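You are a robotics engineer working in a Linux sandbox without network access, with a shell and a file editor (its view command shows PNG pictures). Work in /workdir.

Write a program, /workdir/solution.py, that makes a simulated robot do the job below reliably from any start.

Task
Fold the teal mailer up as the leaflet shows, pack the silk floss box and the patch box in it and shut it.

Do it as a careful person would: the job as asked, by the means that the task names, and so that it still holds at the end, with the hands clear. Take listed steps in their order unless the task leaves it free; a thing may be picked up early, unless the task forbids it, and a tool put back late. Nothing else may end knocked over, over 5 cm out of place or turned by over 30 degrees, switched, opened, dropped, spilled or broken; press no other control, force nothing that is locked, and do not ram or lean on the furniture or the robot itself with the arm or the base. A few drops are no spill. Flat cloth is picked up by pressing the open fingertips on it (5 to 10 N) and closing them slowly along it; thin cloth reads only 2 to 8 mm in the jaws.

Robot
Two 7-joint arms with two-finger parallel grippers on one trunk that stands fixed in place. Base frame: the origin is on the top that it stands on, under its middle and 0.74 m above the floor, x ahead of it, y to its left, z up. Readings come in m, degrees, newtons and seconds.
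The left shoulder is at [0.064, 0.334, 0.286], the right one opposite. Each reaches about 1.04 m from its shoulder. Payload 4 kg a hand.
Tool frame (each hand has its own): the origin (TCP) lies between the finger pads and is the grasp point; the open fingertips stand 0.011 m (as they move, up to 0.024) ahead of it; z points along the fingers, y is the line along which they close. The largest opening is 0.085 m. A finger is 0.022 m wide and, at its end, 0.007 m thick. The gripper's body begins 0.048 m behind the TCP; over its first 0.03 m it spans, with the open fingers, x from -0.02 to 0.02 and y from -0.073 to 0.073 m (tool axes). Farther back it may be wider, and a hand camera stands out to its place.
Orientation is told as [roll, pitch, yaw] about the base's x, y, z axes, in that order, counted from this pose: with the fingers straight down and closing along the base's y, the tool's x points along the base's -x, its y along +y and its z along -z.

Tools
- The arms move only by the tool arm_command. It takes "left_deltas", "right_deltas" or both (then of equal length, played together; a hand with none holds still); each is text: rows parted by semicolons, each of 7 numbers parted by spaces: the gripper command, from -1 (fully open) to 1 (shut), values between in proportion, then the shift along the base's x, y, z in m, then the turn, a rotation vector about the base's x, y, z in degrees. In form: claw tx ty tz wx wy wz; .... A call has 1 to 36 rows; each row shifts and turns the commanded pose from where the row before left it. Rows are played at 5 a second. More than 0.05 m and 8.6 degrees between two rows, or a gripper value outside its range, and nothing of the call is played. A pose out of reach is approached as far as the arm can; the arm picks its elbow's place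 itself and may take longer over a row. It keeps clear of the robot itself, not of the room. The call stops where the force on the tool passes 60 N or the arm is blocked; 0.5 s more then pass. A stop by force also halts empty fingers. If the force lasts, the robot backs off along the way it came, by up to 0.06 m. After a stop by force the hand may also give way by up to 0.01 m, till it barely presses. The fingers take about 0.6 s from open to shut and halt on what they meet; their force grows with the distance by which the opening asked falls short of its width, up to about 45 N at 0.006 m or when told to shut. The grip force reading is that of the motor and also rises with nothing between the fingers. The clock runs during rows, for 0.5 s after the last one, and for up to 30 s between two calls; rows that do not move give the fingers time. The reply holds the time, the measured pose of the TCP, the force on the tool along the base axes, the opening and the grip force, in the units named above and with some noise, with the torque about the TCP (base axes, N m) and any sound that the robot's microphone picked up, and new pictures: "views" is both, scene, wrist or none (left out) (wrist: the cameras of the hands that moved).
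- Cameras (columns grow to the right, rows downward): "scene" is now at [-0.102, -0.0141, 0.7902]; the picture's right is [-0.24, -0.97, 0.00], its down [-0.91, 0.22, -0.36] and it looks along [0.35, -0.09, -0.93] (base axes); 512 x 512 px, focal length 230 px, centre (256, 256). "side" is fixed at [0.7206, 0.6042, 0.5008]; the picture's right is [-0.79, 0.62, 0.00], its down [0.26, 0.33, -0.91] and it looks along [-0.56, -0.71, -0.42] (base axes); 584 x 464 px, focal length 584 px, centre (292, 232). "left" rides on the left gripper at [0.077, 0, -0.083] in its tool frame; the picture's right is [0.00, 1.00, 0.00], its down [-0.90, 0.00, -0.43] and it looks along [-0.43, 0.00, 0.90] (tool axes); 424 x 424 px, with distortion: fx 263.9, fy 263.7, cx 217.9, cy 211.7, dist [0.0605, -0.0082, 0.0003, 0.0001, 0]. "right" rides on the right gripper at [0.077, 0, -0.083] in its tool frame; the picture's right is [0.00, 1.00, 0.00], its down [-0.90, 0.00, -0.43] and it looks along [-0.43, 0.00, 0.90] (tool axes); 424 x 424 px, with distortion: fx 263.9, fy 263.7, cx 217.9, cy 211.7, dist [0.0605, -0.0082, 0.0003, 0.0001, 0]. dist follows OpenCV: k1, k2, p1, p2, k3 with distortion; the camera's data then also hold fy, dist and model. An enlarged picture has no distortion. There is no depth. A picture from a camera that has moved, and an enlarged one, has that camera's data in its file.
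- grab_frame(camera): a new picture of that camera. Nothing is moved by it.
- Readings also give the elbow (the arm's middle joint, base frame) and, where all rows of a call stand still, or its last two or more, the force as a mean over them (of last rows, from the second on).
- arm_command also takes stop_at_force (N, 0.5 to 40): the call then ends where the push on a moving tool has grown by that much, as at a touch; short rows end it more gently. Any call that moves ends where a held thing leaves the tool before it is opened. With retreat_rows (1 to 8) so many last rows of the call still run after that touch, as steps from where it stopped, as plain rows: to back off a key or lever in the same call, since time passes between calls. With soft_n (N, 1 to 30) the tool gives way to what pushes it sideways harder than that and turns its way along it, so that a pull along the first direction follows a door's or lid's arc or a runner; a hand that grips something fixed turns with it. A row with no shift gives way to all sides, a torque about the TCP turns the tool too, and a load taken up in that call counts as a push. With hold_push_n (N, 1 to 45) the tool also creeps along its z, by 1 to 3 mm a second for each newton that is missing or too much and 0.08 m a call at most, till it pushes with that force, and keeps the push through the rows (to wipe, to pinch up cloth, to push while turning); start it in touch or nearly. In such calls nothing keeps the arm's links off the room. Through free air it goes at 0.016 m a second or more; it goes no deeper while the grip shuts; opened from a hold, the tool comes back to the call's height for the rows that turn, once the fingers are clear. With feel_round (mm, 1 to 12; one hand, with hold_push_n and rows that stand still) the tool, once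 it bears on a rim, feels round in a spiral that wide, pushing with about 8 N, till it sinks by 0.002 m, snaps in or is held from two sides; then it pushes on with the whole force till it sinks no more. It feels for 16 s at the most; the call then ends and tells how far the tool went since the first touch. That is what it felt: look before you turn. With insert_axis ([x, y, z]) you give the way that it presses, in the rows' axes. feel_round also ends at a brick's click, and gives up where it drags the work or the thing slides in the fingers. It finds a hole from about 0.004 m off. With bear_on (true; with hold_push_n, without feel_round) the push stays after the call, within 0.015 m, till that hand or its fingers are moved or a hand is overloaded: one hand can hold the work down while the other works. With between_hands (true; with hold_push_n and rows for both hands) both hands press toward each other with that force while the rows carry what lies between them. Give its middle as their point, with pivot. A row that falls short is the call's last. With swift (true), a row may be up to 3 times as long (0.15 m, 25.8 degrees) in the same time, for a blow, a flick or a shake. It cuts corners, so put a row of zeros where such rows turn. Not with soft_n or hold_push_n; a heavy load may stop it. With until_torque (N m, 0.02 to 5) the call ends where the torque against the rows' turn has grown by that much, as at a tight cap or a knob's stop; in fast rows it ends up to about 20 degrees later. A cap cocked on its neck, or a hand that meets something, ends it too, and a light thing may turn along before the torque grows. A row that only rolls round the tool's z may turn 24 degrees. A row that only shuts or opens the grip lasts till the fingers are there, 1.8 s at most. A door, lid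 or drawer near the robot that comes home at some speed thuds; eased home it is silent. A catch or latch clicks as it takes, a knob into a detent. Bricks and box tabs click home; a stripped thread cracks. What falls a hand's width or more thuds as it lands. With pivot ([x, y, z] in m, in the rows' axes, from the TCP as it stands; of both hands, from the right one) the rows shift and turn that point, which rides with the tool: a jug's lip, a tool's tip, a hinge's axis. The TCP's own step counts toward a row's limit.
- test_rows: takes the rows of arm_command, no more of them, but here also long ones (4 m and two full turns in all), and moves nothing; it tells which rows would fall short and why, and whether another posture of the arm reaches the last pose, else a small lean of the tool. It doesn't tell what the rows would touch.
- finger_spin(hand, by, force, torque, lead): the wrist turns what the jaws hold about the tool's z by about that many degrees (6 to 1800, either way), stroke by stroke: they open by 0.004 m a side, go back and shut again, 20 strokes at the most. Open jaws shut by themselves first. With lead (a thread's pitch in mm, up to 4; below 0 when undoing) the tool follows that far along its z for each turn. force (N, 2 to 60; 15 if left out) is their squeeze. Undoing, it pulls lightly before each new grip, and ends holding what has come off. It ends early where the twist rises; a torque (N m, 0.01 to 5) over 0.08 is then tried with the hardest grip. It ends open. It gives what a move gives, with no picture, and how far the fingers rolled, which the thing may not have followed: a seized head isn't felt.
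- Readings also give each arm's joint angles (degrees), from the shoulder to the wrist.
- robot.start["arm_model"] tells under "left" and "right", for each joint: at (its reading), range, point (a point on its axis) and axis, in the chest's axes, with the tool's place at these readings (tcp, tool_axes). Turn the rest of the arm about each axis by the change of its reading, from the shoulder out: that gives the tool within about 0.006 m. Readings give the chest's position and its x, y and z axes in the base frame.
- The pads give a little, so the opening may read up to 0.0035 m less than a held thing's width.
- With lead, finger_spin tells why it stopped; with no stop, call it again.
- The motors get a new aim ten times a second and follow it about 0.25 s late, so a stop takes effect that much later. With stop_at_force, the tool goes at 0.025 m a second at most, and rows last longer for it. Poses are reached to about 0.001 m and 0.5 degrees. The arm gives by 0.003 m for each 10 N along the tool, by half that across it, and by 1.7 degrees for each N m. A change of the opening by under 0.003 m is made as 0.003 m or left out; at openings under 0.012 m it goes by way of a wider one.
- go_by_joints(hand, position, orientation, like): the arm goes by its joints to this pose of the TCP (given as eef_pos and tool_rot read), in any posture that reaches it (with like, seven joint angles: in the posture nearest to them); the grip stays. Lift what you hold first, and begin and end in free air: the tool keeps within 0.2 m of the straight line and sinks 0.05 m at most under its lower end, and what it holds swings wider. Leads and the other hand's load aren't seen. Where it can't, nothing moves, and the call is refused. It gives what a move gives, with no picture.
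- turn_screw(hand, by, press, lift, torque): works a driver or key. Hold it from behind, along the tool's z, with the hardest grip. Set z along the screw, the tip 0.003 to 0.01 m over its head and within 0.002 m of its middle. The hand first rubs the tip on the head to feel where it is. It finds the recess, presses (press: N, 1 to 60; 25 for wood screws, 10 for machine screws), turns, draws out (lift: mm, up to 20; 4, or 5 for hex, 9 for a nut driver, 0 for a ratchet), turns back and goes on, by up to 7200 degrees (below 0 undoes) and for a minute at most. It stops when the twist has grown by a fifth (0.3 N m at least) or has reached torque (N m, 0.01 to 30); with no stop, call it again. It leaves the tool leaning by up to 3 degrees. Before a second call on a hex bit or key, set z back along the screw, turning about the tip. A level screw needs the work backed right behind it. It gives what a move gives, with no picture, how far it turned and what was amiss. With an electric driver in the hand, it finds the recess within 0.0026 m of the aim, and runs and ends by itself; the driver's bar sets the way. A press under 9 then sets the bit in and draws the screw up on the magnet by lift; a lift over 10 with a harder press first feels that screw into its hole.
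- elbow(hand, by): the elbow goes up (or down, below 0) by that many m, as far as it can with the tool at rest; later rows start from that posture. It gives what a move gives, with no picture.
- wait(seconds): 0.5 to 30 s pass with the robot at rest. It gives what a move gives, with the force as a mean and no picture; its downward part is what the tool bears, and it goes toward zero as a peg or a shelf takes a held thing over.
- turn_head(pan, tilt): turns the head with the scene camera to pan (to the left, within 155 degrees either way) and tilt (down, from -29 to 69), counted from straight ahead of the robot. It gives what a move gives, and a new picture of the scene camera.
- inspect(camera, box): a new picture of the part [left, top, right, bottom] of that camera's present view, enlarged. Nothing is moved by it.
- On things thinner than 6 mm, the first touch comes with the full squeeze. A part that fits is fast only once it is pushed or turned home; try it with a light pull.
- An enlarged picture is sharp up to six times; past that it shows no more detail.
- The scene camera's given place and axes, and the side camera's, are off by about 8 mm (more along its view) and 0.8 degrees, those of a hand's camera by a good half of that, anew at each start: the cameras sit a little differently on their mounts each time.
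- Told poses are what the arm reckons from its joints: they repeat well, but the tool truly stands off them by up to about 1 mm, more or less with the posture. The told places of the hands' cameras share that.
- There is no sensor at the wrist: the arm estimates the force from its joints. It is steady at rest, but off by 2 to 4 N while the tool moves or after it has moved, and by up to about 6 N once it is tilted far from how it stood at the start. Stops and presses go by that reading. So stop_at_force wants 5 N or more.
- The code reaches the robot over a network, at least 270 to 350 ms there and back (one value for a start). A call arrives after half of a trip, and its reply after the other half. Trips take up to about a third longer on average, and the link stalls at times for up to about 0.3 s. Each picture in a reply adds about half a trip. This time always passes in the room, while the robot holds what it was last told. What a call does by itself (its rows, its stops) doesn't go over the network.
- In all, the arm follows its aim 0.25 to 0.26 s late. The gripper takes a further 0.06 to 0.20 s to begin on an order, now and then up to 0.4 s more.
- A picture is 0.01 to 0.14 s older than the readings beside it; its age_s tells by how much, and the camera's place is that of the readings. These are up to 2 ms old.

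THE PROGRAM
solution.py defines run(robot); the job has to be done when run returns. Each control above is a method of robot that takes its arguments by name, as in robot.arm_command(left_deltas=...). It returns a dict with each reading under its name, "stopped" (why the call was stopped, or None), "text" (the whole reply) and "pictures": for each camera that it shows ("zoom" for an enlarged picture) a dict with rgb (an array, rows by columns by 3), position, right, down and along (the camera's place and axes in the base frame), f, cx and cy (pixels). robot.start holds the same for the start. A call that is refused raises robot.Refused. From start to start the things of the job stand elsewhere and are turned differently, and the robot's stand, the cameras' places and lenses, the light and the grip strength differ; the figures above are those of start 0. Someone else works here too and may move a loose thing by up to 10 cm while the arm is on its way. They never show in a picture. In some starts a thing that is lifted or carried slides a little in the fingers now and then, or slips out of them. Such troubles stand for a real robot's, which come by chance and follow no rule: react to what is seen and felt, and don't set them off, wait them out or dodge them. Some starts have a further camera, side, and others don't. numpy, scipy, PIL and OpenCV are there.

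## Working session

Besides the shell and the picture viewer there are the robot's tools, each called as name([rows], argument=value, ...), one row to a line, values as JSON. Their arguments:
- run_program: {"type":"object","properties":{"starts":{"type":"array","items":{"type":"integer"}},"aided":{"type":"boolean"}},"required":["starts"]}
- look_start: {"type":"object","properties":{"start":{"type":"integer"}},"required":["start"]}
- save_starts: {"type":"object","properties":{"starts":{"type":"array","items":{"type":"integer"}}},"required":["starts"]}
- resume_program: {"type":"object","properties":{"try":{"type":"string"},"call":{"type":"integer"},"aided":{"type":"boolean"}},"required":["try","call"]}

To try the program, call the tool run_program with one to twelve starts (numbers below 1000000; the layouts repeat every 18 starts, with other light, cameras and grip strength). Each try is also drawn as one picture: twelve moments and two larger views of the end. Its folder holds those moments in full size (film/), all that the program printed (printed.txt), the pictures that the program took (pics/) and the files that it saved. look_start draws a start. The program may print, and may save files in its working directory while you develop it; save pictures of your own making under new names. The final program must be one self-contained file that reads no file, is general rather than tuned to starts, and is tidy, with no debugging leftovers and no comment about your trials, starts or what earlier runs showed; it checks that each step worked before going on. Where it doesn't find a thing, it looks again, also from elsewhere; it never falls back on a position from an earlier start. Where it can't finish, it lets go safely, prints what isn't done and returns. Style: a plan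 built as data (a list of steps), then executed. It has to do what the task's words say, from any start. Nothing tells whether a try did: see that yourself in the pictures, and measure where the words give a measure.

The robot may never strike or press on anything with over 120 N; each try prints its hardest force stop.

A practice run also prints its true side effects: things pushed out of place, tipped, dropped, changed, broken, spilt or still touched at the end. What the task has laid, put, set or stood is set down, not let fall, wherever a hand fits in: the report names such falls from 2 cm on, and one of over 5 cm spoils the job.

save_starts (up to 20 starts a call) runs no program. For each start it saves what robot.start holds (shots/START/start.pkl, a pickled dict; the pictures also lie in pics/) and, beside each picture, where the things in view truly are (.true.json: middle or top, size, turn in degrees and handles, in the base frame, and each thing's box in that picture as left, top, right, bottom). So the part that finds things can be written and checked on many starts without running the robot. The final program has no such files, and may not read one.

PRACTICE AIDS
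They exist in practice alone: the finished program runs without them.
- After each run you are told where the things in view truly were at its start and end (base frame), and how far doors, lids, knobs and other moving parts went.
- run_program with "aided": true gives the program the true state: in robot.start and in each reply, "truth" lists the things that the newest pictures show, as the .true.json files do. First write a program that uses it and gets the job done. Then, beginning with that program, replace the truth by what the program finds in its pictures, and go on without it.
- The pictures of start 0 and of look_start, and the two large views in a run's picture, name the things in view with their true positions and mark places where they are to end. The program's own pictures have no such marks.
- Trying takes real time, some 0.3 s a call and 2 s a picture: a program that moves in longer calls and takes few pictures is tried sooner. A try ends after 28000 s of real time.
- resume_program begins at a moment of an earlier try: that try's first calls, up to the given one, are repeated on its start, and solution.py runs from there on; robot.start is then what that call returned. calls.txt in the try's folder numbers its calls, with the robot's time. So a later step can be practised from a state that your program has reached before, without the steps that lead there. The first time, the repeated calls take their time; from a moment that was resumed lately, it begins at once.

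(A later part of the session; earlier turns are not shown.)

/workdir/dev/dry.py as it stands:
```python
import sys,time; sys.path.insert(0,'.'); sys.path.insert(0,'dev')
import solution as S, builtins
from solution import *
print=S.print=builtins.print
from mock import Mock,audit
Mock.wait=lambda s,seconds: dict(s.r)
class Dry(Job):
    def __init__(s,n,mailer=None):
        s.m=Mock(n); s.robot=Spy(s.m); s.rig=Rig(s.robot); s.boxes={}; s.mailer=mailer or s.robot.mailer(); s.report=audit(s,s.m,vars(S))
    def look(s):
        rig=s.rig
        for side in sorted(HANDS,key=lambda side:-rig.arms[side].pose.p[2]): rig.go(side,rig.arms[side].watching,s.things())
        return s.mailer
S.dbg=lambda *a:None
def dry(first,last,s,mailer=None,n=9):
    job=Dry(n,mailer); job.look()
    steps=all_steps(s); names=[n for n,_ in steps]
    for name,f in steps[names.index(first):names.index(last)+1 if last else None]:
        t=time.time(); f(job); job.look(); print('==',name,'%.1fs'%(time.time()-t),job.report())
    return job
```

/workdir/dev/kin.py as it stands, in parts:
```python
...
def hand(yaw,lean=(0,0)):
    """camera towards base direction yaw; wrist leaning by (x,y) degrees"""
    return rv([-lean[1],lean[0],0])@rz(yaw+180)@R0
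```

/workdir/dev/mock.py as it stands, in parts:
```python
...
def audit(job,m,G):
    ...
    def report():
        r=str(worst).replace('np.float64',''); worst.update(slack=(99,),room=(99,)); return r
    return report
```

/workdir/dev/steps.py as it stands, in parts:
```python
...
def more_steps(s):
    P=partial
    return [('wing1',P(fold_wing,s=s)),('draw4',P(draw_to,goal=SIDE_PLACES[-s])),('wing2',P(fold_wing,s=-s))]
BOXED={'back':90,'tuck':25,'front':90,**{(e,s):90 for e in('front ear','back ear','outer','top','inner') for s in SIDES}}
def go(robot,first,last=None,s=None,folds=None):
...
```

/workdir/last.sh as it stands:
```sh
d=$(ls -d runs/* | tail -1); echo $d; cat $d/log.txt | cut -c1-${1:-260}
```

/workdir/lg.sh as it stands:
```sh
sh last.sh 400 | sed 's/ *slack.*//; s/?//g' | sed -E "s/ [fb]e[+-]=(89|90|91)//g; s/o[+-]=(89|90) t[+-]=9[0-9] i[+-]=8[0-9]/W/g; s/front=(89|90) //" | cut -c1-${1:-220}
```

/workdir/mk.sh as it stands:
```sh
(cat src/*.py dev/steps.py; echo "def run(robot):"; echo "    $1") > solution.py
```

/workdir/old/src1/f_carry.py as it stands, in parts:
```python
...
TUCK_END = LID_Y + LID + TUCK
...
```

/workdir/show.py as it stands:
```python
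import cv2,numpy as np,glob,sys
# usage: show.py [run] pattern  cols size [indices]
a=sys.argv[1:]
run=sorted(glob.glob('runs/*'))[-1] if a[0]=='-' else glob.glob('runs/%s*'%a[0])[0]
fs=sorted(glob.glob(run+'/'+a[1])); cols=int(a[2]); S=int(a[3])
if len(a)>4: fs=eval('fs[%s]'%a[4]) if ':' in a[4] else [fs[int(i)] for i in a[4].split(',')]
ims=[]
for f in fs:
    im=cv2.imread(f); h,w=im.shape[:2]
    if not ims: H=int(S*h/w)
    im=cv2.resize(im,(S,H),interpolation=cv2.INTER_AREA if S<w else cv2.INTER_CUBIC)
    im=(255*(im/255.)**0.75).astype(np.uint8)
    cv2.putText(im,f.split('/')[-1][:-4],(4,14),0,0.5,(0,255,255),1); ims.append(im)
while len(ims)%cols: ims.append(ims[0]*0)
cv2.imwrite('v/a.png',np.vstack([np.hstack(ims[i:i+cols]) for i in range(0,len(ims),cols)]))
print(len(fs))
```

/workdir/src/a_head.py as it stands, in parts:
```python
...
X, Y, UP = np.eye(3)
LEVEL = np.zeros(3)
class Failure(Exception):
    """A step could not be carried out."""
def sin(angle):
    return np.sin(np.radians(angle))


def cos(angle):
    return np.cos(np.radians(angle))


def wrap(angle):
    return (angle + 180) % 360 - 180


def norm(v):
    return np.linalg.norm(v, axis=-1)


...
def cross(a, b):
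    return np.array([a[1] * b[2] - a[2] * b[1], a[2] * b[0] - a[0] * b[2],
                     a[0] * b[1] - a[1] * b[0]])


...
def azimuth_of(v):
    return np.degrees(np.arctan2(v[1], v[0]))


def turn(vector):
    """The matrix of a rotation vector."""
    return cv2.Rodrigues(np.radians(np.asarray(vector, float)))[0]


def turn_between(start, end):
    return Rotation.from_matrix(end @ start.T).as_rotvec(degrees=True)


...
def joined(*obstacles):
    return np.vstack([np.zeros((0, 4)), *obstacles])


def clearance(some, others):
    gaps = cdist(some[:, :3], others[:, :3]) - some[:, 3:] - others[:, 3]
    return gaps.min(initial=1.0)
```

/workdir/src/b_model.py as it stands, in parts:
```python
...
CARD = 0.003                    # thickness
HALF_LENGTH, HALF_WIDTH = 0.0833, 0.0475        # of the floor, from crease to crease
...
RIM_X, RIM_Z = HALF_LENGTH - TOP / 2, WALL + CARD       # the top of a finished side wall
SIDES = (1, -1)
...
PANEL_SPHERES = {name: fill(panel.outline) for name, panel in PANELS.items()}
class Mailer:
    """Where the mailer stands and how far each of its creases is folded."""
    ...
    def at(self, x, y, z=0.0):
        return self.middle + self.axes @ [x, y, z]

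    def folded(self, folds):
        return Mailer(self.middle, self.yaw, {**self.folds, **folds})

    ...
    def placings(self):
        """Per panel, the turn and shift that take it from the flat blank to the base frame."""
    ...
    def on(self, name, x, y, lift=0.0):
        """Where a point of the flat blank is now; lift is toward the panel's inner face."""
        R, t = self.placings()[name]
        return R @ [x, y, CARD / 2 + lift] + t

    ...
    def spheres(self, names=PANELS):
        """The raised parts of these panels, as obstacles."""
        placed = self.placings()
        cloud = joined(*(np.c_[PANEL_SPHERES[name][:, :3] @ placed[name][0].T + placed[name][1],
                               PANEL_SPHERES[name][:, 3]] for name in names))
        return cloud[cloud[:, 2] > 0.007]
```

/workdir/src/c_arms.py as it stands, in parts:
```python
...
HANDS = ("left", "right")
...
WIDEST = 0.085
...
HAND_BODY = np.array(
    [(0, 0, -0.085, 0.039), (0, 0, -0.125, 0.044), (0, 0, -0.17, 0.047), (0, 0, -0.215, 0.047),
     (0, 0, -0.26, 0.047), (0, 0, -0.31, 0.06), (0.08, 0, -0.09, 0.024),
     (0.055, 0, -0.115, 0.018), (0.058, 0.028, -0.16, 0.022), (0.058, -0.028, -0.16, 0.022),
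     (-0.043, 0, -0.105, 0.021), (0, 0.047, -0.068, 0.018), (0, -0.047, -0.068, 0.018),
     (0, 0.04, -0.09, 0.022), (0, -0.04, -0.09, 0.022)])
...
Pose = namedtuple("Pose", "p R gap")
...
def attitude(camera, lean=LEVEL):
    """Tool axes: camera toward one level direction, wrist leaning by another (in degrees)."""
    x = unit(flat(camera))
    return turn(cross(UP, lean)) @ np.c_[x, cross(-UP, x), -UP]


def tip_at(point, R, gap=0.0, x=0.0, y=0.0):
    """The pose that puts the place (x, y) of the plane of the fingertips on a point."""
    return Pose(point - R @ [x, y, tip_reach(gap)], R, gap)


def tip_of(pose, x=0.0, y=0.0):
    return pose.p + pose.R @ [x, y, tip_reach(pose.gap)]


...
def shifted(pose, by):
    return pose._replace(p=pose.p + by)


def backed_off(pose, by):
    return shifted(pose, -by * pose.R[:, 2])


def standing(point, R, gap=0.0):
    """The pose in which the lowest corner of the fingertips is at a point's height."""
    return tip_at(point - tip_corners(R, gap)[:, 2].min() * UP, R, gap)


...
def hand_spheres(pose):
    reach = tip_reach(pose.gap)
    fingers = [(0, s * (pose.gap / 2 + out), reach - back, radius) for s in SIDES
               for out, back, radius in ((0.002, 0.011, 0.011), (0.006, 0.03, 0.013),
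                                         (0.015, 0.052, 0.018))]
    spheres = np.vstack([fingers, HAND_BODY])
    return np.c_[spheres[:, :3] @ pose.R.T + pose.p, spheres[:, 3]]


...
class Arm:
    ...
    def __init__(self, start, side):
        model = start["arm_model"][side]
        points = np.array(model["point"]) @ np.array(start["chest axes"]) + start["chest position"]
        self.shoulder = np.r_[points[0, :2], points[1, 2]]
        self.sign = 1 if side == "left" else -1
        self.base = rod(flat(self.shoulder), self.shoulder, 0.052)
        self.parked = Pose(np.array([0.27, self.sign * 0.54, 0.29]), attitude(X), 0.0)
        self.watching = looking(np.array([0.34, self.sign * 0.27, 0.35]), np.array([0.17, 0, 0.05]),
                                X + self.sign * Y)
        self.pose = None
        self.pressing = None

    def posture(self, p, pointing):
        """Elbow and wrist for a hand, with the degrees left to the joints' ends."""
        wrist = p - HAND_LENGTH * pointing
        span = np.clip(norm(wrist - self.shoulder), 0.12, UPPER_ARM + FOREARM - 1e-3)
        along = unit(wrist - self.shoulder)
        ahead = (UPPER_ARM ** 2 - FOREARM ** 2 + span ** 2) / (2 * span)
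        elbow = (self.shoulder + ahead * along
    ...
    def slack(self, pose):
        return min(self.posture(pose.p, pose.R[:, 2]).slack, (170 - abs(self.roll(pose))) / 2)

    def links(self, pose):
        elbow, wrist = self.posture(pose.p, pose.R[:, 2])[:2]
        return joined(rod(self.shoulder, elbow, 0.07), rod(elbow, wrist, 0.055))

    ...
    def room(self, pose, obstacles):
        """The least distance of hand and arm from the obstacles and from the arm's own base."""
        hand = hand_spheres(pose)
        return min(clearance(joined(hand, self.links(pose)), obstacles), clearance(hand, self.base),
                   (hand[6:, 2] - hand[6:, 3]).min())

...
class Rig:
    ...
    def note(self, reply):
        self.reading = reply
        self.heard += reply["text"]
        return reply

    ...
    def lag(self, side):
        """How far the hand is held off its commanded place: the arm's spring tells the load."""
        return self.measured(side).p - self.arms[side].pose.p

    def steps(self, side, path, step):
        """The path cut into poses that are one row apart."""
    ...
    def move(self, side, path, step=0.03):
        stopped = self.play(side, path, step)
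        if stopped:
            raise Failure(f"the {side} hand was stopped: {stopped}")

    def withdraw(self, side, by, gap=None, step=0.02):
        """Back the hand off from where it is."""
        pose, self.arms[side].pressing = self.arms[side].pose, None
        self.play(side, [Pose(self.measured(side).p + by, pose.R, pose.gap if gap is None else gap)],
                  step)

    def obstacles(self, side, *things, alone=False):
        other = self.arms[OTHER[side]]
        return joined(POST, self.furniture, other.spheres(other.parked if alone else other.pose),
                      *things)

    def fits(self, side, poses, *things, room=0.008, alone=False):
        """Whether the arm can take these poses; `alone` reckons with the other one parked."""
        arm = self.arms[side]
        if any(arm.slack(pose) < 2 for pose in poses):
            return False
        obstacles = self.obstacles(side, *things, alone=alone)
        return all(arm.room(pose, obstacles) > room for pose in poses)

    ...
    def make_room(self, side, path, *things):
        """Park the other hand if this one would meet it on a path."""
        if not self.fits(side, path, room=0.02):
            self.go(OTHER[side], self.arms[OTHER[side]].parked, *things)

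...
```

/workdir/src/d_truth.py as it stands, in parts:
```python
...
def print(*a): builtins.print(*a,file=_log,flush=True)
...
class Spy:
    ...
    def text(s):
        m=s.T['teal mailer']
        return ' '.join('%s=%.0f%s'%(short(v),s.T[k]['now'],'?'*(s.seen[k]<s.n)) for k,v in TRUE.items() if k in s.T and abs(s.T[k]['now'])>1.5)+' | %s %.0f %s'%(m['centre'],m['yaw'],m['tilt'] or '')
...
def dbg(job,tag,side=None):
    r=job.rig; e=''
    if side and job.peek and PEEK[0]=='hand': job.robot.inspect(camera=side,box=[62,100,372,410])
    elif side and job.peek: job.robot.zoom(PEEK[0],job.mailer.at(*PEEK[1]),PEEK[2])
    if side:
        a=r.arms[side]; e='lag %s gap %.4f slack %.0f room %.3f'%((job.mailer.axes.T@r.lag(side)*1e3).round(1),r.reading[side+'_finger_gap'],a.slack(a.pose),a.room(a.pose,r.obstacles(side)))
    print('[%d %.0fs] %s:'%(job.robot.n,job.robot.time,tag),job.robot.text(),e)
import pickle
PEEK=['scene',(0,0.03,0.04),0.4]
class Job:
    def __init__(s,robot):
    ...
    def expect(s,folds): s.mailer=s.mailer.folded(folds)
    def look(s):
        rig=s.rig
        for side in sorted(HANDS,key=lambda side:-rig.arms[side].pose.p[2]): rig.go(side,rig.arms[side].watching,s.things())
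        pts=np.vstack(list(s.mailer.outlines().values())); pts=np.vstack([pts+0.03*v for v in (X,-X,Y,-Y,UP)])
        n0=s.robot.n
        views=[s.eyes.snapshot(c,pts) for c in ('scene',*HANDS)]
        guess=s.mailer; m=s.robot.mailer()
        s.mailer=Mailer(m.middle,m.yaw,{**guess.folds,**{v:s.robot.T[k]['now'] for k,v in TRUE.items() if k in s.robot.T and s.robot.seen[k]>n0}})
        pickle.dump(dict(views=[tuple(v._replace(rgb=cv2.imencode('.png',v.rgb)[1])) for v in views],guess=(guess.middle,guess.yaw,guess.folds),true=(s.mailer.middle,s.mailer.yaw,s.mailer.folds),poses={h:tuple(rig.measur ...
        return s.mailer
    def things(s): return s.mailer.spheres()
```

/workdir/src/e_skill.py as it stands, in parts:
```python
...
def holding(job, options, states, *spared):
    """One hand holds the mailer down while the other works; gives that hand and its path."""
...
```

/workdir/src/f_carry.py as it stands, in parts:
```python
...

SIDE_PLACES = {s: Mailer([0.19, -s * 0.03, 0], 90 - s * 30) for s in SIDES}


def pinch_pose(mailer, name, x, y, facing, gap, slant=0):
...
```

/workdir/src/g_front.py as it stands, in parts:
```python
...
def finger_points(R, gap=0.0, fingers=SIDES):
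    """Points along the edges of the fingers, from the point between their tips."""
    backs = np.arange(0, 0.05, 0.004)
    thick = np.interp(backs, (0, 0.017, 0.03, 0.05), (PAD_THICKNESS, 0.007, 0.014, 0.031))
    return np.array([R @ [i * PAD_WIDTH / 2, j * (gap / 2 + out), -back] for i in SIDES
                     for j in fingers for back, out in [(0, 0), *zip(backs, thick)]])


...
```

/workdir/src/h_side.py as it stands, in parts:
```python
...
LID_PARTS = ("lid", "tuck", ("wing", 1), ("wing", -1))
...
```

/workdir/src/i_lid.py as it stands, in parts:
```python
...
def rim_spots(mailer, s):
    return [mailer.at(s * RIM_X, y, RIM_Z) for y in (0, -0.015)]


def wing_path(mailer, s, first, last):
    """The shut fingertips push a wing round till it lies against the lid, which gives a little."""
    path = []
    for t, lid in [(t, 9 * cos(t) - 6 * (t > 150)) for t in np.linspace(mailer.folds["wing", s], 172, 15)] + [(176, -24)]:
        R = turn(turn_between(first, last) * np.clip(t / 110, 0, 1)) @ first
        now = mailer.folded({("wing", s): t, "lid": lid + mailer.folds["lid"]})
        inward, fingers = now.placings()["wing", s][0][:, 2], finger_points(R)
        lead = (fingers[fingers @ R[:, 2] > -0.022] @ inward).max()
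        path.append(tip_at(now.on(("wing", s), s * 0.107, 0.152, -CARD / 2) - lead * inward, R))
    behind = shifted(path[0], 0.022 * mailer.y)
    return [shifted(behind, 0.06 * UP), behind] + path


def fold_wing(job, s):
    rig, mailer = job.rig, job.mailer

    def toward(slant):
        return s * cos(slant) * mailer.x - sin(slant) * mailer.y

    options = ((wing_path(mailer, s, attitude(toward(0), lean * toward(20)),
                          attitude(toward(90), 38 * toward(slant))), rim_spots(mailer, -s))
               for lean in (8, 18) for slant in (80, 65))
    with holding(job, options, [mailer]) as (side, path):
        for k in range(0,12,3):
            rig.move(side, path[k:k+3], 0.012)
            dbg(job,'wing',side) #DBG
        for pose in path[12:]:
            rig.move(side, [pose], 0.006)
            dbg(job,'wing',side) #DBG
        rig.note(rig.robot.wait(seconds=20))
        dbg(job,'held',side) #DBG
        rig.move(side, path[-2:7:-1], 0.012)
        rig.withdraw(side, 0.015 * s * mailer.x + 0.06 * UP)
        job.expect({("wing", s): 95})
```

View /workdir/runs/075_start9/film.png

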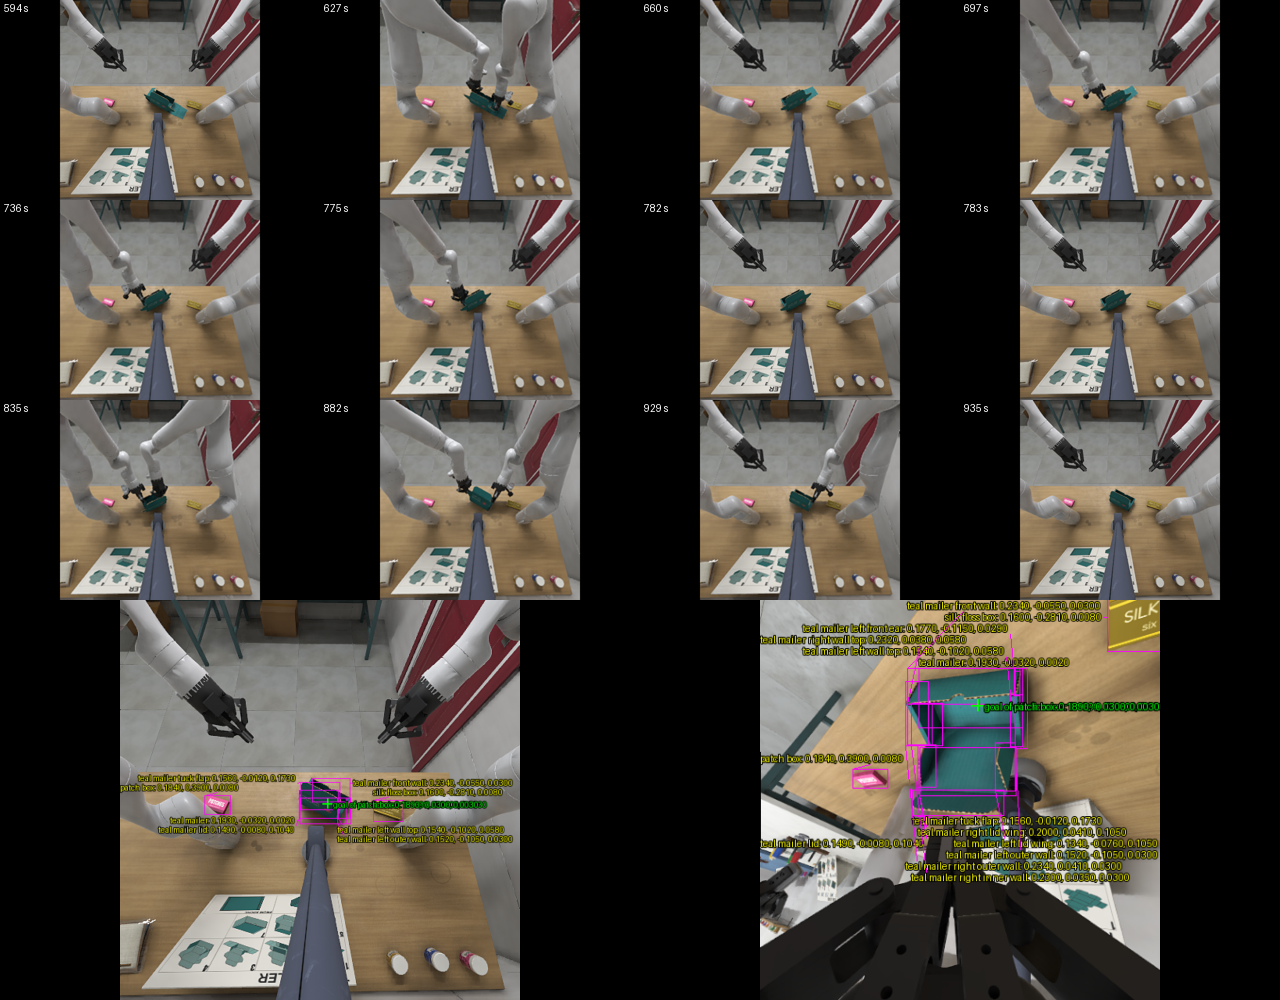

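```bash
cd /workdir && python3 - <<'E'
import re
p='src/i_lid.py'; s=open(p).read()
s=s[:s.index('def wing_path')]+'''def wing_path(mailer, s, first, last):
    """The shut fingertips push a wing round till it lies against the lid, which gives a little."""
    path = []
    sweep = [(t, 9 * cos(t) - 6 * (t > 150)) for t in np.linspace(mailer.folds["wing", s], 172, 15)]
    for t, lid in sweep + [(174, -17)]:
        R = turn(turn_between(first, last) * np.clip(t / 110, 0, 1)) @ first
        now = mailer.folded({("wing", s): t, "lid": lid + mailer.folds["lid"]})
        inward, fingers = now.placings()["wing", s][0][:, 2], finger_points(R)
        lead = (fingers[fingers @ R[:, 2] > -0.022] @ inward).max()
        path.append(tip_at(now.on(("wing", s), s * 0.107, 0.152, -CARD / 2) - lead * inward, R))
    behind = shifted(path[0], 0.022 * mailer.y)
    return [shifted(behind, 0.06 * UP), behind] + path


def fold_wing(job, s):
    rig, mailer = job.rig, job.mailer

    def toward(slant):
        return s * cos(slant) * mailer.x - sin(slant) * mailer.y

    options = ((wing_path(mailer, s, attitude(toward(0), lean * toward(20)),
                          attitude(toward(90), 38 * toward(slant))), rim_spots(mailer, -s))
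               for lean in (8, 18) for slant in (80, 65))
    with holding(job, options, [mailer]) as (side, path):
        rig.move(side, path[:12], 0.012)
        rig.move(side, path[12:], 0.006)
        rig.note(rig.robot.wait(seconds=4))
        dbg(job,'held',side) #DBG
        rig.move(side, path[-2:7:-1], 0.012)
        rig.withdraw(side, 0.015 * s * mailer.x + 0.06 * UP)
        job.expect({("wing", s): 95})


def lid_states(mailer, lid, tuck, count=9):
    """The mailer on its way to these folds of lid and tuck flap."""
    return [mailer.folded({"lid": a, "tuck": b}) for a, b in
            np.linspace((mailer.folds["lid"], mailer.folds["tuck"]), (lid, tuck), count)]


def far_rim_spots(mailer):
    return rim_spots(mailer, np.sign(mailer.x[0]))


def crease_tuck(job):
    """Crease the tuck flap, and with it lean the lid back so that a hand fits into the mailer."""
    rig, mailer = job.rig, job.mailer
    states = lid_states(mailer, -62, 115)
    rest = mailer.folded({"lid": -28, "tuck": 58})

    def path_for(facing, slant):
        grip = partial(pinch_pose, name="tuck", x=0, y=TUCK_END - 0.022, facing=facing, slant=slant)
        around = grip(mailer, gap=0.05)
        return [backed_off(around, 0.05), around] + [grip(state, gap=0) for state in states + [rest]]

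    options = ((path_for(facing, slant), far_rim_spots(mailer))
               for slant in (0, 12, -12) for facing in SIDES)
    with holding(job, options, states) as (side, path):
        rig.move(side, path[:2] + path[1:2] * 2)
        dbg(job,'pinched',side) #DBG
        rig.move(side, path[2:-1], 0.008)
        dbg(job,'peak',side) #DBG
        rig.note(rig.robot.wait(seconds=5))
        rig.move(side, path[-1:], 0.008)
        dbg(job,'back',side) #DBG
        rig.withdraw(side, LEVEL, 0.04)
        rig.withdraw(side, -0.05 * path[-1].R[:, 2])
        job.mailer = rest


'''
open(p,'w').write(s)
p='src/f_carry.py'; s=open(p).read()
s=s.replace("90 - s * 30) for s in SIDES}\n","90 - s * 30) for s in SIDES}\nLID_PLACES = {s: Mailer([0.19, s * 0.06, 0], 90 - s * 30) for s in SIDES}\n")
open(p,'w').write(s)
p='dev/steps.py'; s=open(p).read()
s=s.replace("('wing2',P(fold_wing,s=-s))]","('wing2',P(fold_wing,s=-s)),\n      ('draw5',P(draw_to,goal=LID_PLACES[-s])),('crease tuck',crease_tuck)]")
open(p,'w').write(s)
E
cat > dev/w.py <<'E'
from dry import *
dry('draw5',None,-1,SIDE_PLACES[1].folded(BOXED).folded({('wing',1):100,('wing',-1):100}))
E
sh mk.sh "go(robot,'wing1','crease tuck',s=-1,folds=BOXED)"; python3 dev/w.py
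```

```text
draw right 0 0.044
== draw5 0.2s {'slack': ((14.8), 'left', 0, (0.347, 0.5, 0.342)), 'room': (0.037, 'right', 6, (0.187, 0.062, 0.218))}
hold left [ 0.0768 -0.0054  0.0662] [-0.56 -0.14 -0.82] [ 0.7 -0.5 -0.4] work [0.     0.0031 0.2182] [-0.41  0.23 -0.88]
== crease tuck 0.6s {'slack': ((26.1), 'left', 8, (0.255, 0.153, 0.203)), 'room': (0.002, 'right', 13, (0.121, 0.1, 0.134))}
```

```bash
cd /workdir && sh mk.sh "PEEK[:]='side',(0,0.03,0.08),0.4; go(robot,'draw5','crease tuck',s=-1,folds=BOXED)"; ls shots/9/pics
```

```text
000_left.json
000_left.png
000_left.true.json
000_right.json
000_right.png
000_right.true.json
000_scene.json
000_scene.png
000_scene.true.json
000_side.json
000_side.png
000_side.true.json
```

resume_program(try="075_start9", call=466, aided=true)

```text
start 9: the program ran to its end; ended at 999 s after 39 calls; force stops 0; side effects: none; picture: runs/076_start9/film.png
truly, at the start (base frame, m): teal mailer middle [0.107, 0.148, 0.002], turned -175.0 degrees; silk floss box middle [0.166, -0.272, 0.008], turned -117.0 degrees; teal mailer inside top [0.107, 0.144, 0.003], turned -175.0 degrees; patch box middle [0.184, 0.39, 0.008], turned -107.0 degrees; teal mailer left inner wall middle [0.281, 0.162, 0.002], turned to -0.0 degrees (shut 90.0, open 0.0); teal mailer left wall top middle [0.25, 0.159, 0.002], turned to -0.0 degrees (shut 90.0, open 0.0); teal mailer left back ear middle [0.213, 0.082, 0.002], turned to 0.0 degrees (shut 90.0, open 0.0); teal mailer left outer wall middle [0.219, 0.157, 0.002], turned to -0.0 degrees (shut 90.0, open 0.0); teal mailer left lid wing middle [0.211, 0.006, 0.002], turned to 0.0 degrees (shut 90.0, open 0.0); teal mailer left front ear middle [0.201, 0.23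, 0.002], turned to -0.0 degrees (shut 90.0, open 0.0); teal mailer back wall middle [0.113, 0.072, 0.002], turned to -0.0 degrees (shut 90.0, open 0.0)
truly, at the end (base frame, m): teal mailer middle [0.194, 0.06, 0.002], turned 61.0 degrees; silk floss box middle [0.16, -0.281, 0.008], turned -110.0 degrees; teal mailer inside top [0.19, 0.061, 0.003], turned 61.0 degrees; patch box middle [0.184, 0.39, 0.008], turned -107.0 degrees; teal mailer tuck flap middle [0.126, 0.098, 0.161], turned to 57.6 degrees (shut 90.0, open 0.0); teal mailer right lid wing middle [0.182, 0.143, 0.108], turned to 103.4 degrees (shut 90.0, open 0.0); teal mailer right wall top middle [0.233, 0.129, 0.058], turned to 94.7 degrees (shut 90.0, open 0.0); teal mailer lid middle [0.134, 0.093, 0.099], turned to -28.3 degrees (shut 90.0, open 0.0); teal mailer right outer wall middle [0.235, 0.132, 0.03], turned to 89.5 degrees (shut 90.0, open 0.0); teal mailer right inner wall middle [0.231, 0.126, 0.03], turned to 84.6 degrees (shut 90.0, open 0.0); teal mailer left lid wing middle [0.116, 0.026, 0.108], turned to 103.3 degrees (shut 90.0, open 0.0); teal mailer back wall middle [0.153, 0.083, 0.03], turned to 90.2 degrees (shut 90.0, open 0.0); teal mailer front wall middle [0.235, 0.036, 0.03], turned to 89.8 degrees (shut 90.0, open 0.0); teal mailer left wall top middle [0.155, -0.01, 0.058], turned to 94.8 degrees (shut 90.0, open 0.0); teal mailer left front ear middle [0.178, -0.024, 0.029], turned to 89.4 degrees (shut 90.0, open 0.0); teal mailer left outer wall middle [0.153, -0.013, 0.03], turned to 89.5 degrees (shut 90.0, open 0.0)
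truly, parts that move: teal mailer left inner wall turns from 90 (shut) to 0 (open) degrees: -0 at the start, -0 to 84.8 on the way, 84.5 at the end; teal mailer left wall top turns from 90 (shut) to 0 (open) degrees: -0 at the start, -0 to 94.9 on the way, 94.8 at the end; teal mailer left back ear turns from 90 (shut) to 0 (open) degrees: 0 at the start, 0 to 89.4 on the way, 89.4 at the end; teal mailer left outer wall turns from 90 (shut) to 0 (open) degrees: -0 at the start, -0 to 90.4 on the way, 89.5 at the end; teal mailer left lid wing turns from 90 (shut) to 0 (open) degrees: 0 at the start, 0 to 172 on the way, 103.3 at the end; teal mailer left front ear turns from 90 (shut) to 0 (open) degrees: -0 at the start, -0 to 89.4 on the way, 89.4 at the end; teal mailer back wall turns from 90 (shut) to 0 (open) degrees: -0 at the start, -0 to 91.3 on the way, 90.2 at the end; teal mailer tuck flap turns from 90 (shut) to 0 (open) degrees: 25.1 at the start, 23.6 to 114 on the way, 57.6 at the end
```

```bash
cd /workdir && sh lg.sh; python3 show.py - 'pics/*zoom.png' 4 400 -9:
```

```text
runs/076_start9
== draw5 7
draw right 0 0.044
[11 946s] pinched: back=89 tuck=24 W w+=103 W w-=103 | [0.193, -0.03, 0.002] 61  lag [-0.1 -0.2  0.3] gap 0.0027
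[13 949s] drawn: back=90 lid=2 tuck=24 W w+=103 W w-=103 | [0.193, 0.06, 0.002] 60  lag [0.1 0.3 0.1] gap 0.0027
[19 956s] done: back=90 tuck=24 W w+=103 W w-=103 | [0.193, 0.06, 0.002] 60  
== crease tuck 19
hold left [ 0.0768 -0.0054  0.0662] [-0.56 -0.14 -0.82] [ 0.7 -0.5 -0.4] work [-0.      0.0125  0.22  ] [-0.37  0.21 -0.9 ]
[25 970s] pinched: back=90 tuck=24 W w+=103 W w-=103 | [0.193, 0.06, 0.002] 60  lag [-0.1  0.  -0.3] gap 0.0027
[27 974s] peak: back=88 lid=-59 tuck=114 W w+=103 W w-=103 | [0.193, 0.06, 0.002] 60  lag [-0.2  1.3  2.3] gap 0.0027
[30 984s] back: back=90 lid=-29 tuck=58 W w+=103 W w-=103 | [0.194, 0.059, 0.002] 61  lag [-0.4 -0.3 -0.2] gap 0.0027
[33 988s] worked: back=90 lid=-28 tuck=58 W w+=103 W w-=103 | [0.194, 0.059, 0.002] 61  lag [ 0.1 -0.5  0.7] gap 0.0400
[39 998s] done: back=90 lid=-28 tuck=58 W w+=103 W w-=103 | [0.194, 0.06, 0.002] 61  
9
```

View /workdir/v/a.png

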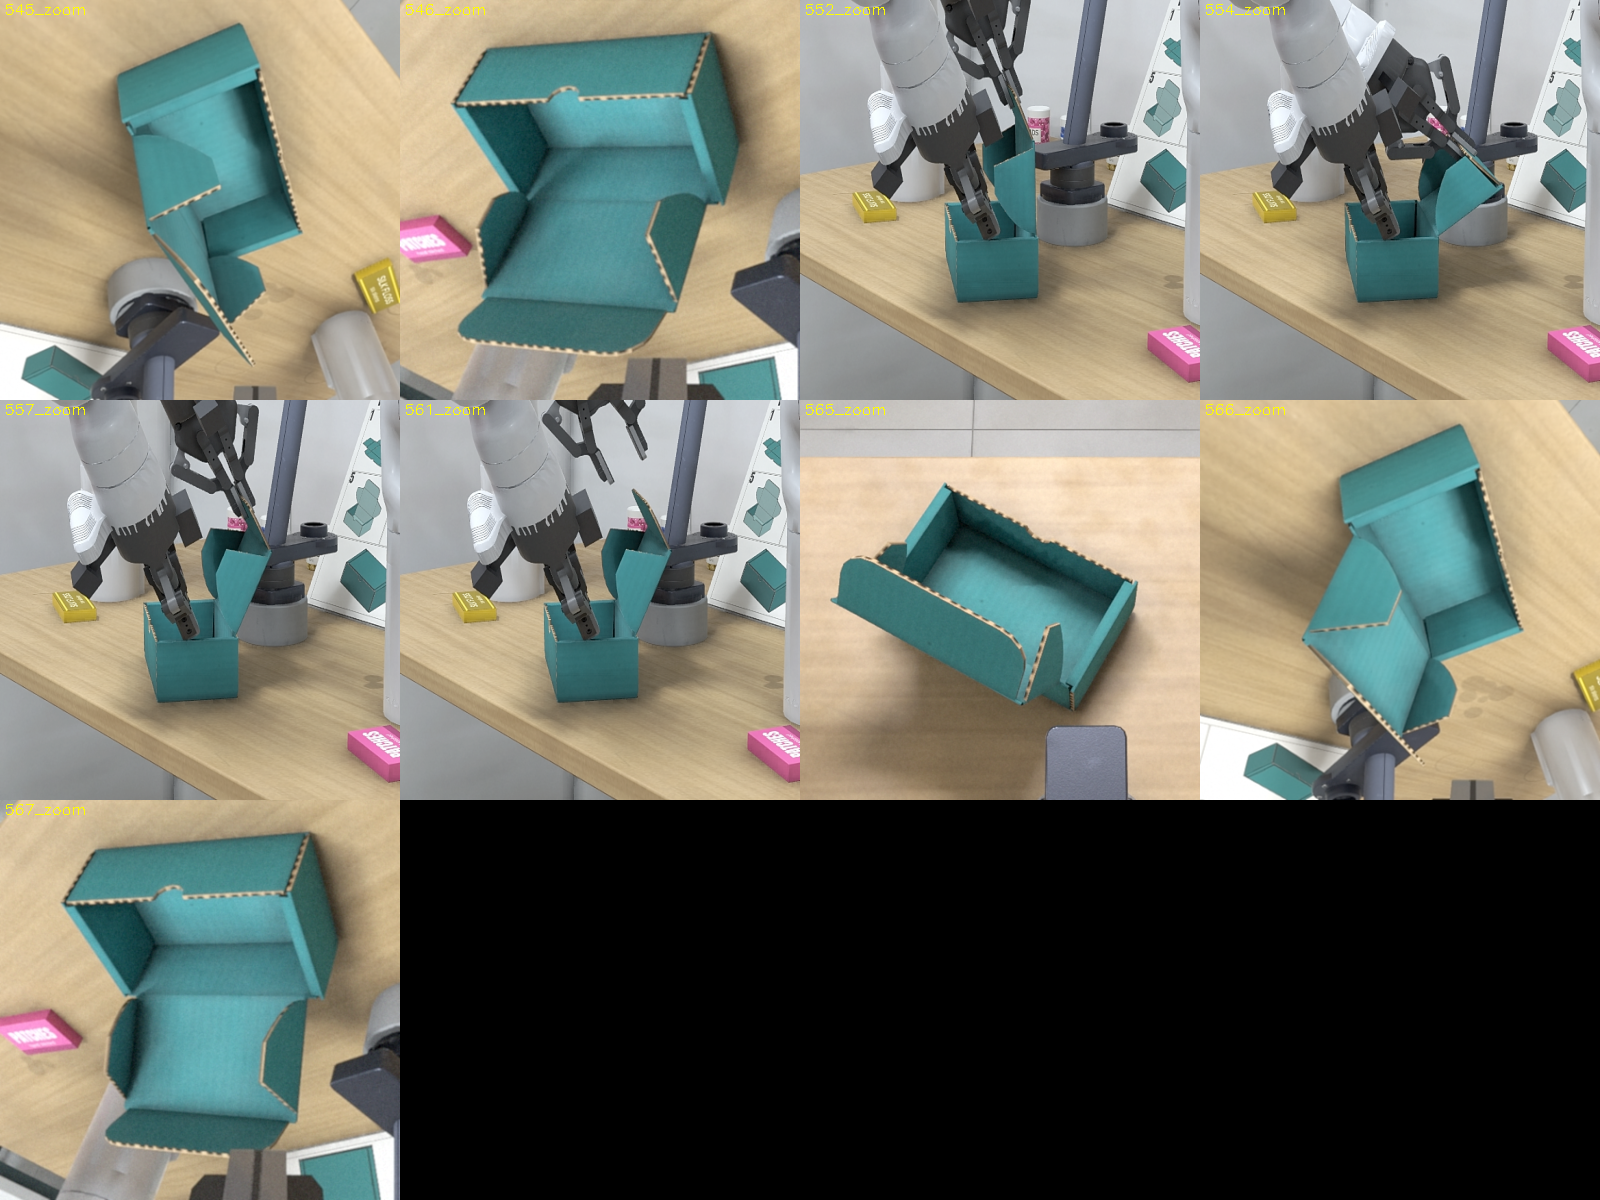

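```bash
cd /workdir && cat > src/j_pack.py <<'E'
# ---------------------------------------------------------------- the two boxes

GRIP_HEIGHT = 0.005         # of the fingertips over the underside of a box that they hold


def grips(box, leans=(12, 0, 24, -12, 35, -24)):
    """Ways to take a box by its sides, near one end: the pose, and the way to that end."""
    length, width, height = box.size
    for lean, end, facing in itertools.product(leans, SIDES, SIDES):
        along = end * box.axes[:, 0]
        spot = box.middle + (0.5 * length - 0.028) * along + (GRIP_HEIGHT - height / 2) * UP
        yield standing(spot, attitude(facing * along, lean * along), width), along


def carried(pose, box, place):
    """The pose in which a hand that took a box in this pose has it at a place."""
    spin = place.axes @ box.axes.T
    return Pose(place.middle + spin @ (pose.p - box.middle), spin @ pose.R, pose.gap)


def packing_path(mailer, box, grip, along, way, support):
    """Lower a box into the mailer as far as the walls let the fingers in.

    It is tipped so that its free end comes down on the support, at that height."""
    length, width, height = box.size
    level = turn((azimuth_of(way * mailer.x) - azimuth_of(along)) * UP)
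    for tilt in range(15):
        axes = turn(cross(way * mailer.x, UP) * tilt) @ level @ box.axes
        rise = support + 0.001 + length / 2 * sin(tilt) + height / 2 * cos(tilt)
        pose = carried(grip, box, box._replace(middle=mailer.at(0, 0.002, rise), axes=axes))
        fingers = tip_of(pose) + finger_points(pose.R, width + 0.008) - mailer.middle
        short = RIM_Z - fingers[abs(fingers @ mailer.y) > HALF_WIDTH - 0.004, 2].min()
        if short <= 0:
            break
    return [shifted(pose, (max(short, 0) + up) * UP - ahead * mailer.y)
            for up, ahead in ((0.17, 0.03), (0.085, 0.025), (0.055, 0), (0, 0))]


def move_box(job, name, options):
    """Pick a box up and set it down, by the first of the options (grip, path) that a hand can do."""
    rig, box = job.rig, job.boxes[name]
    others = job.things(without=name)
    for grip, path in options(box):
        above = shifted(grip, 0.09 * UP)._replace(gap=WIDEST)
        for side in sorted(HANDS, key=lambda side: norm(rig.arms[side].shoulder - box.middle)):
            if (rig.fits(side, [above, grip._replace(gap=0.075)], others, room=0.006, alone=True)
                    and rig.fits(side, path, job.mailer.spheres(LID_PARTS), room=0.0, alone=True)):
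                print('box',name,side,grip.R[:,2].round(2),path[-1].R[:,2].round(2),tip_of(path[-1])) #DBG
                rig.make_room(side, [above, grip] + path, job.things())
                rig.go(side, above, job.things())
                rig.move(side, [grip._replace(gap=0.075)], 0.02)
                tight = grip.gap - 0.007
                rig.move(side, [grip._replace(gap=tight)] * 4)
                dbg(job,'gripped',side) #DBG
                rig.move(side, [above._replace(gap=tight)], 0.02)
                rig.arms[side].take(box_spheres(box), grip)
                path = [pose._replace(gap=tight) for pose in path]
                rig.go(side, path[0], others)
                rig.move(side, path[1:-1], 0.02)
                dbg(job,'over',side) #DBG
                rig.move(side, path[-1:], 0.008)
                dbg(job,'down',side) #DBG
                rig.arms[side].take(joined(), grip)
                loose = [pose._replace(gap=grip.gap + 0.008) for pose in reversed(path)]
                rig.move(side, loose[:1] * 3)
                dbg(job,'let go',side) #DBG
                rig.move(side, loose[1:], 0.02)
                return
    raise Failure(f"no hand can move the {name}")


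def pack(job, name, support):
    def options(box):
        return ((grip, packing_path(job.mailer, box, grip, along, way, support))
                for grip, along in grips(box) for way in SIDES)

    move_box(job, name, options)


E
python3 - <<'E'
p='src/b_model.py'; s=open(p).read()
s+='''
BOX_SIZES = {"silk floss box": (0.105, 0.050, 0.016), "patch box": (0.085, 0.052, 0.016)}
Box = namedtuple("Box", "middle axes size")


def box_spheres(box):
    half = np.array(box.size) / 2 - 0.006
    grid = np.array([(x, y, 0) for x in np.linspace(-half[0], half[0], 8)
                     for y in np.linspace(-half[1], half[1], 4)])
    return np.c_[grid @ box.axes.T + box.middle, np.full(len(grid), 0.009)]


'''
open(p,'w').write(s)
p='src/c_arms.py'; s=open(p).read()
s=s.replace('''        self.pressing = None

    def posture''','''        self.pressing = None
        self.cargo = joined()

    def take(self, spheres, pose):
        """From now on these spheres ride with the hand as they stand to it in this pose."""
        self.cargo = np.c_[(spheres[:, :3] - pose.p) @ pose.R, spheres[:, 3]]

    def posture''')
s=s.replace('''        hand = hand_spheres(pose)
        return min(clearance(joined(hand, self.links(pose)), obstacles), clearance(hand, self.base),
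                   (hand[6:, 2] - hand[6:, 3]).min())''','''        hand = joined(hand_spheres(pose), placed_spheres(self.cargo, pose.R, pose.p))
        return min(clearance(joined(hand, self.links(pose)), obstacles), clearance(hand, self.base),
                   (hand[6:, 2] - hand[6:, 3]).min())''')
s=s.replace('''    spheres = np.vstack([fingers, HAND_BODY])
    return np.c_[spheres[:, :3] @ pose.R.T + pose.p, spheres[:, 3]]''','''    return placed_spheres(np.vstack([fingers, HAND_BODY]), pose.R, pose.p)''')
open(p,'w').write(s)
p='src/a_head.py'; s=open(p).read()
s=s.replace('''def clearance(''','''def placed_spheres(spheres, R, t):
    return np.c_[spheres[:, :3] @ R.T + t, spheres[:, 3]]


def clearance(''')
open(p,'w').write(s)
p='src/b_model.py'; s=open(p).read()
s=s.replace('''        cloud = joined(*(np.c_[PANEL_SPHERES[name][:, :3] @ placed[name][0].T + placed[name][1],
                               PANEL_SPHERES[name][:, 3]] for name in names))''','''        cloud = joined(*(placed_spheres(PANEL_SPHERES[name], *placed[name]) for name in names))''')
open(p,'w').write(s)
p='src/d_truth.py'; s=open(p).read()
s=s.replace("    def things(s): return s.mailer.spheres()","""    def things(s,without=None): return joined(s.mailer.spheres(),*(box_spheres(b) for n,b in s.boxes.items() if n!=without))
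    def true_boxes(s): s.boxes={n:Box(np.array(s.robot.T[n]['centre']),turn(s.robot.T[n]['yaw']*UP),z) for n,z in BOX_SIZES.items() if n in s.robot.T}""")
s=s.replace("s.k+=1\n        return s.mailer","s.k+=1; s.true_boxes()\n        return s.mailer")
s=s.replace("    print('[%d %.0fs] %s:'%(job.robot.n,job.robot.time,tag),job.robot.text(),e)","""    if BOXLOG: e+=' '.join(' %s %s %.0f t%s'%(n[0],job.mailer.axes.T@(job.robot.T[n]['centre']-job.mailer.middle),wrap(job.robot.T[n]['yaw']-job.mailer.yaw),job.robot.T[n]['tilt']) for n in BOX_SIZES if n in job.robot.T)
    print('[%d %.0fs] %s:'%(job.robot.n,job.robot.time,tag),job.robot.text(),e)""")
s=s.replace("import pickle\n","import pickle\nBOXLOG=[]\n")
s=s.replace("e='lag %s gap %.4f slack %.0f room %.3f'%((job.mailer.axes.T@r.lag(side)*1e3).round(1),r.reading[side+'_finger_gap'],a.slack(a.pose),a.room(a.pose,r.obstacles(side)))","e='lag %s gap %.4f'%((job.mailer.axes.T@r.lag(side)*1e3).round(1),r.reading[side+'_finger_gap'])")
open(p,'w').write(s)
p='dev/steps.py'; s=open(p).read()
s=s.replace("('crease tuck',crease_tuck)]","('crease tuck',crease_tuck),('floss',P(pack,name='silk floss box',support=CARD)),('patch',P(pack,name='patch box',support=CARD+0.016))]")
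s+="LEANED={**BOXED,'lid':-28,'tuck':58,('wing',1):100,('wing',-1):100}\n"
open(p,'w').write(s)
p='dev/dry.py'; s=open(p).read()
s=s.replace("s.report=audit(s,s.m,vars(S))","s.report=audit(s,s.m,vars(S)); s.true_boxes()")
open(p,'w').write(s)
E
cat > dev/w.py <<'E'
from dry import *
dry('floss',None,-1,LID_PLACES[1].folded(LEANED))
E
sh mk.sh "BOXLOG.append(1); PEEK[:]='side',(0,0.0,0.08),0.3; go(robot,'floss','patch',s=-1,folds=LEANED)"; python3 dev/w.py
```

```text
Traceback (most recent call last):
  File "/workdir/dev/w.py", line 2, in <module>
    dry('floss',None,-1,LID_PLACES[1].folded(LEANED))
    ~~~^^^^^^^^^^^^^^^^^^^^^^^^^^^^^^^^^^^^^^^^^^^^^^
  File "/workdir/dev/dry.py", line 19, in dry
    t=time.time(); f(job); job.look(); print('==',name,'%.1fs'%(time.time()-t),job.report())
                   ~^^^^^
  File "/workdir/solution.py", line 1441, in pack
    move_box(job, name, options)
    ~~~~~~~~^^^^^^^^^^^^^^^^^^^^
  File "/workdir/solution.py", line 1433, in move_box
    raise Failure(f"no hand can move the {name}")
solution.Failure: no hand can move the silk floss box
```

```bash
cd /workdir && cat > dev/w.py <<'E'
from dry import *
job=Dry(9,LID_PLACES[1].folded(LEANED)); rig=job.rig
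for name,sup in (('silk floss box',CARD),('patch box',0.019)):
  box=job.boxes[name]; others=job.things(without=name)
  for grip,along in grips(box):
    for side in HANDS:
        a=rig.arms[side]; above=shifted(grip,0.09*UP)._replace(gap=WIDEST); ob=rig.obstacles(side,others,alone=True)
        r=[round(min(a.slack(p) for p in (above,grip))),round(min(a.room(p,ob) for p in (above,grip)),3)]
        if r[0]<2 or r[1]<0: continue
        for way in SIDES:
            path=packing_path(job.mailer,box,grip,along,way,sup); ob=rig.obstacles(side,job.mailer.spheres(LID_PARTS),alone=True)
            r+=[round(min(a.slack(p) for p in path)),[round(float(a.room(p,ob)),3) for p in path],round(tip_of(path[-1])[2],3)]
        print(name[:5],side,grip.R[:,2].round(2),str(r).replace('np.float64',''))
E
python3 dev/w.py | head -50
```

```text
silk  left [-0.09 -0.19 -0.98] [20, (0.049), 8, [0.06, 0.028, -0.002, -0.003], (0.032), 7, [0.06, 0.028, -0.002, -0.002], (0.032)]
silk  left [-0.09 -0.19 -0.98] [24, (0.021), 8, [0.06, 0.028, -0.002, -0.003], (0.032), 7, [0.06, 0.028, -0.002, -0.002], (0.032)]
silk  left [ 0.  0. -1.] [14, (0.012), 10, [0.061, 0.028, -0.003, -0.001], (0.035), 3, [0.061, 0.028, -0.003, -0.001], (0.035)]
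silk  left [-0.18 -0.36 -0.91] [14, (0.054), 2, [0.061, 0.028, -0.003, -0.002], (0.034), 21, [0.061, 0.028, -0.003, -0.002], (0.034)]
silk  right [-0.18 -0.36 -0.91] [5, (0.054), 39, [0.061, 0.028, -0.003, -0.002], (0.034), 0, [0.061, 0.028, -0.003, -0.002], (0.034)]
silk  left [-0.18 -0.36 -0.91] [14, (0.035), 2, [0.061, 0.028, -0.003, -0.002], (0.034), 11, [0.061, 0.028, -0.003, -0.002], (0.034)]
silk  left [-0.09 -0.19 -0.98] [18, (0.016), 26, [0.063, 0.027, -0.002, -0.001], (0.039), 2, [0.063, 0.027, -0.002, -0.001], (0.039)]
silk  left [-0.26 -0.51 -0.82] [16, (0.032), 2, [0.062, 0.024, -0.002, -0.02], (0.038), 29, [0.062, 0.024, -0.002, -0.02], (0.038)]
silk  right [-0.26 -0.51 -0.82] [14, (0.032), 26, [0.062, 0.024, -0.002, -0.02], (0.038), -3, [0.062, 0.024, -0.002, -0.02], (0.038)]
silk  left [-0.26 -0.51 -0.82] [16, (0.054), 2, [0.062, 0.024, -0.002, -0.02], (0.038), 7, [0.062, 0.024, -0.002, -0.02], (0.038)]
silk  left [-0.18 -0.36 -0.91] [15, (0.004), 3, [0.065, 0.025, -0.0, -0.006], (0.045), -3, [0.065, 0.025, -0.0, -0.006], (0.045)]
silk  left [-0.18 -0.36 -0.91] [15, (0.024), 31, [0.065, 0.025, -0.0, -0.006], (0.045), 1, [0.065, 0.025, -0.0, -0.006], (0.045)]
patch left [-0.12 -0.39 -0.91] [4, (0.054), 3, [0.061, 0.028, -0.003, -0.006], (0.036), 25, [0.061, 0.028, -0.003, -0.006], (0.036)]
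patch left [-0.17 -0.55 -0.82] [13, (0.032), 1, [0.063, 0.027, -0.002, -0.02], (0.04), 31, [0.063, 0.027, -0.002, -0.02], (0.04)]
```

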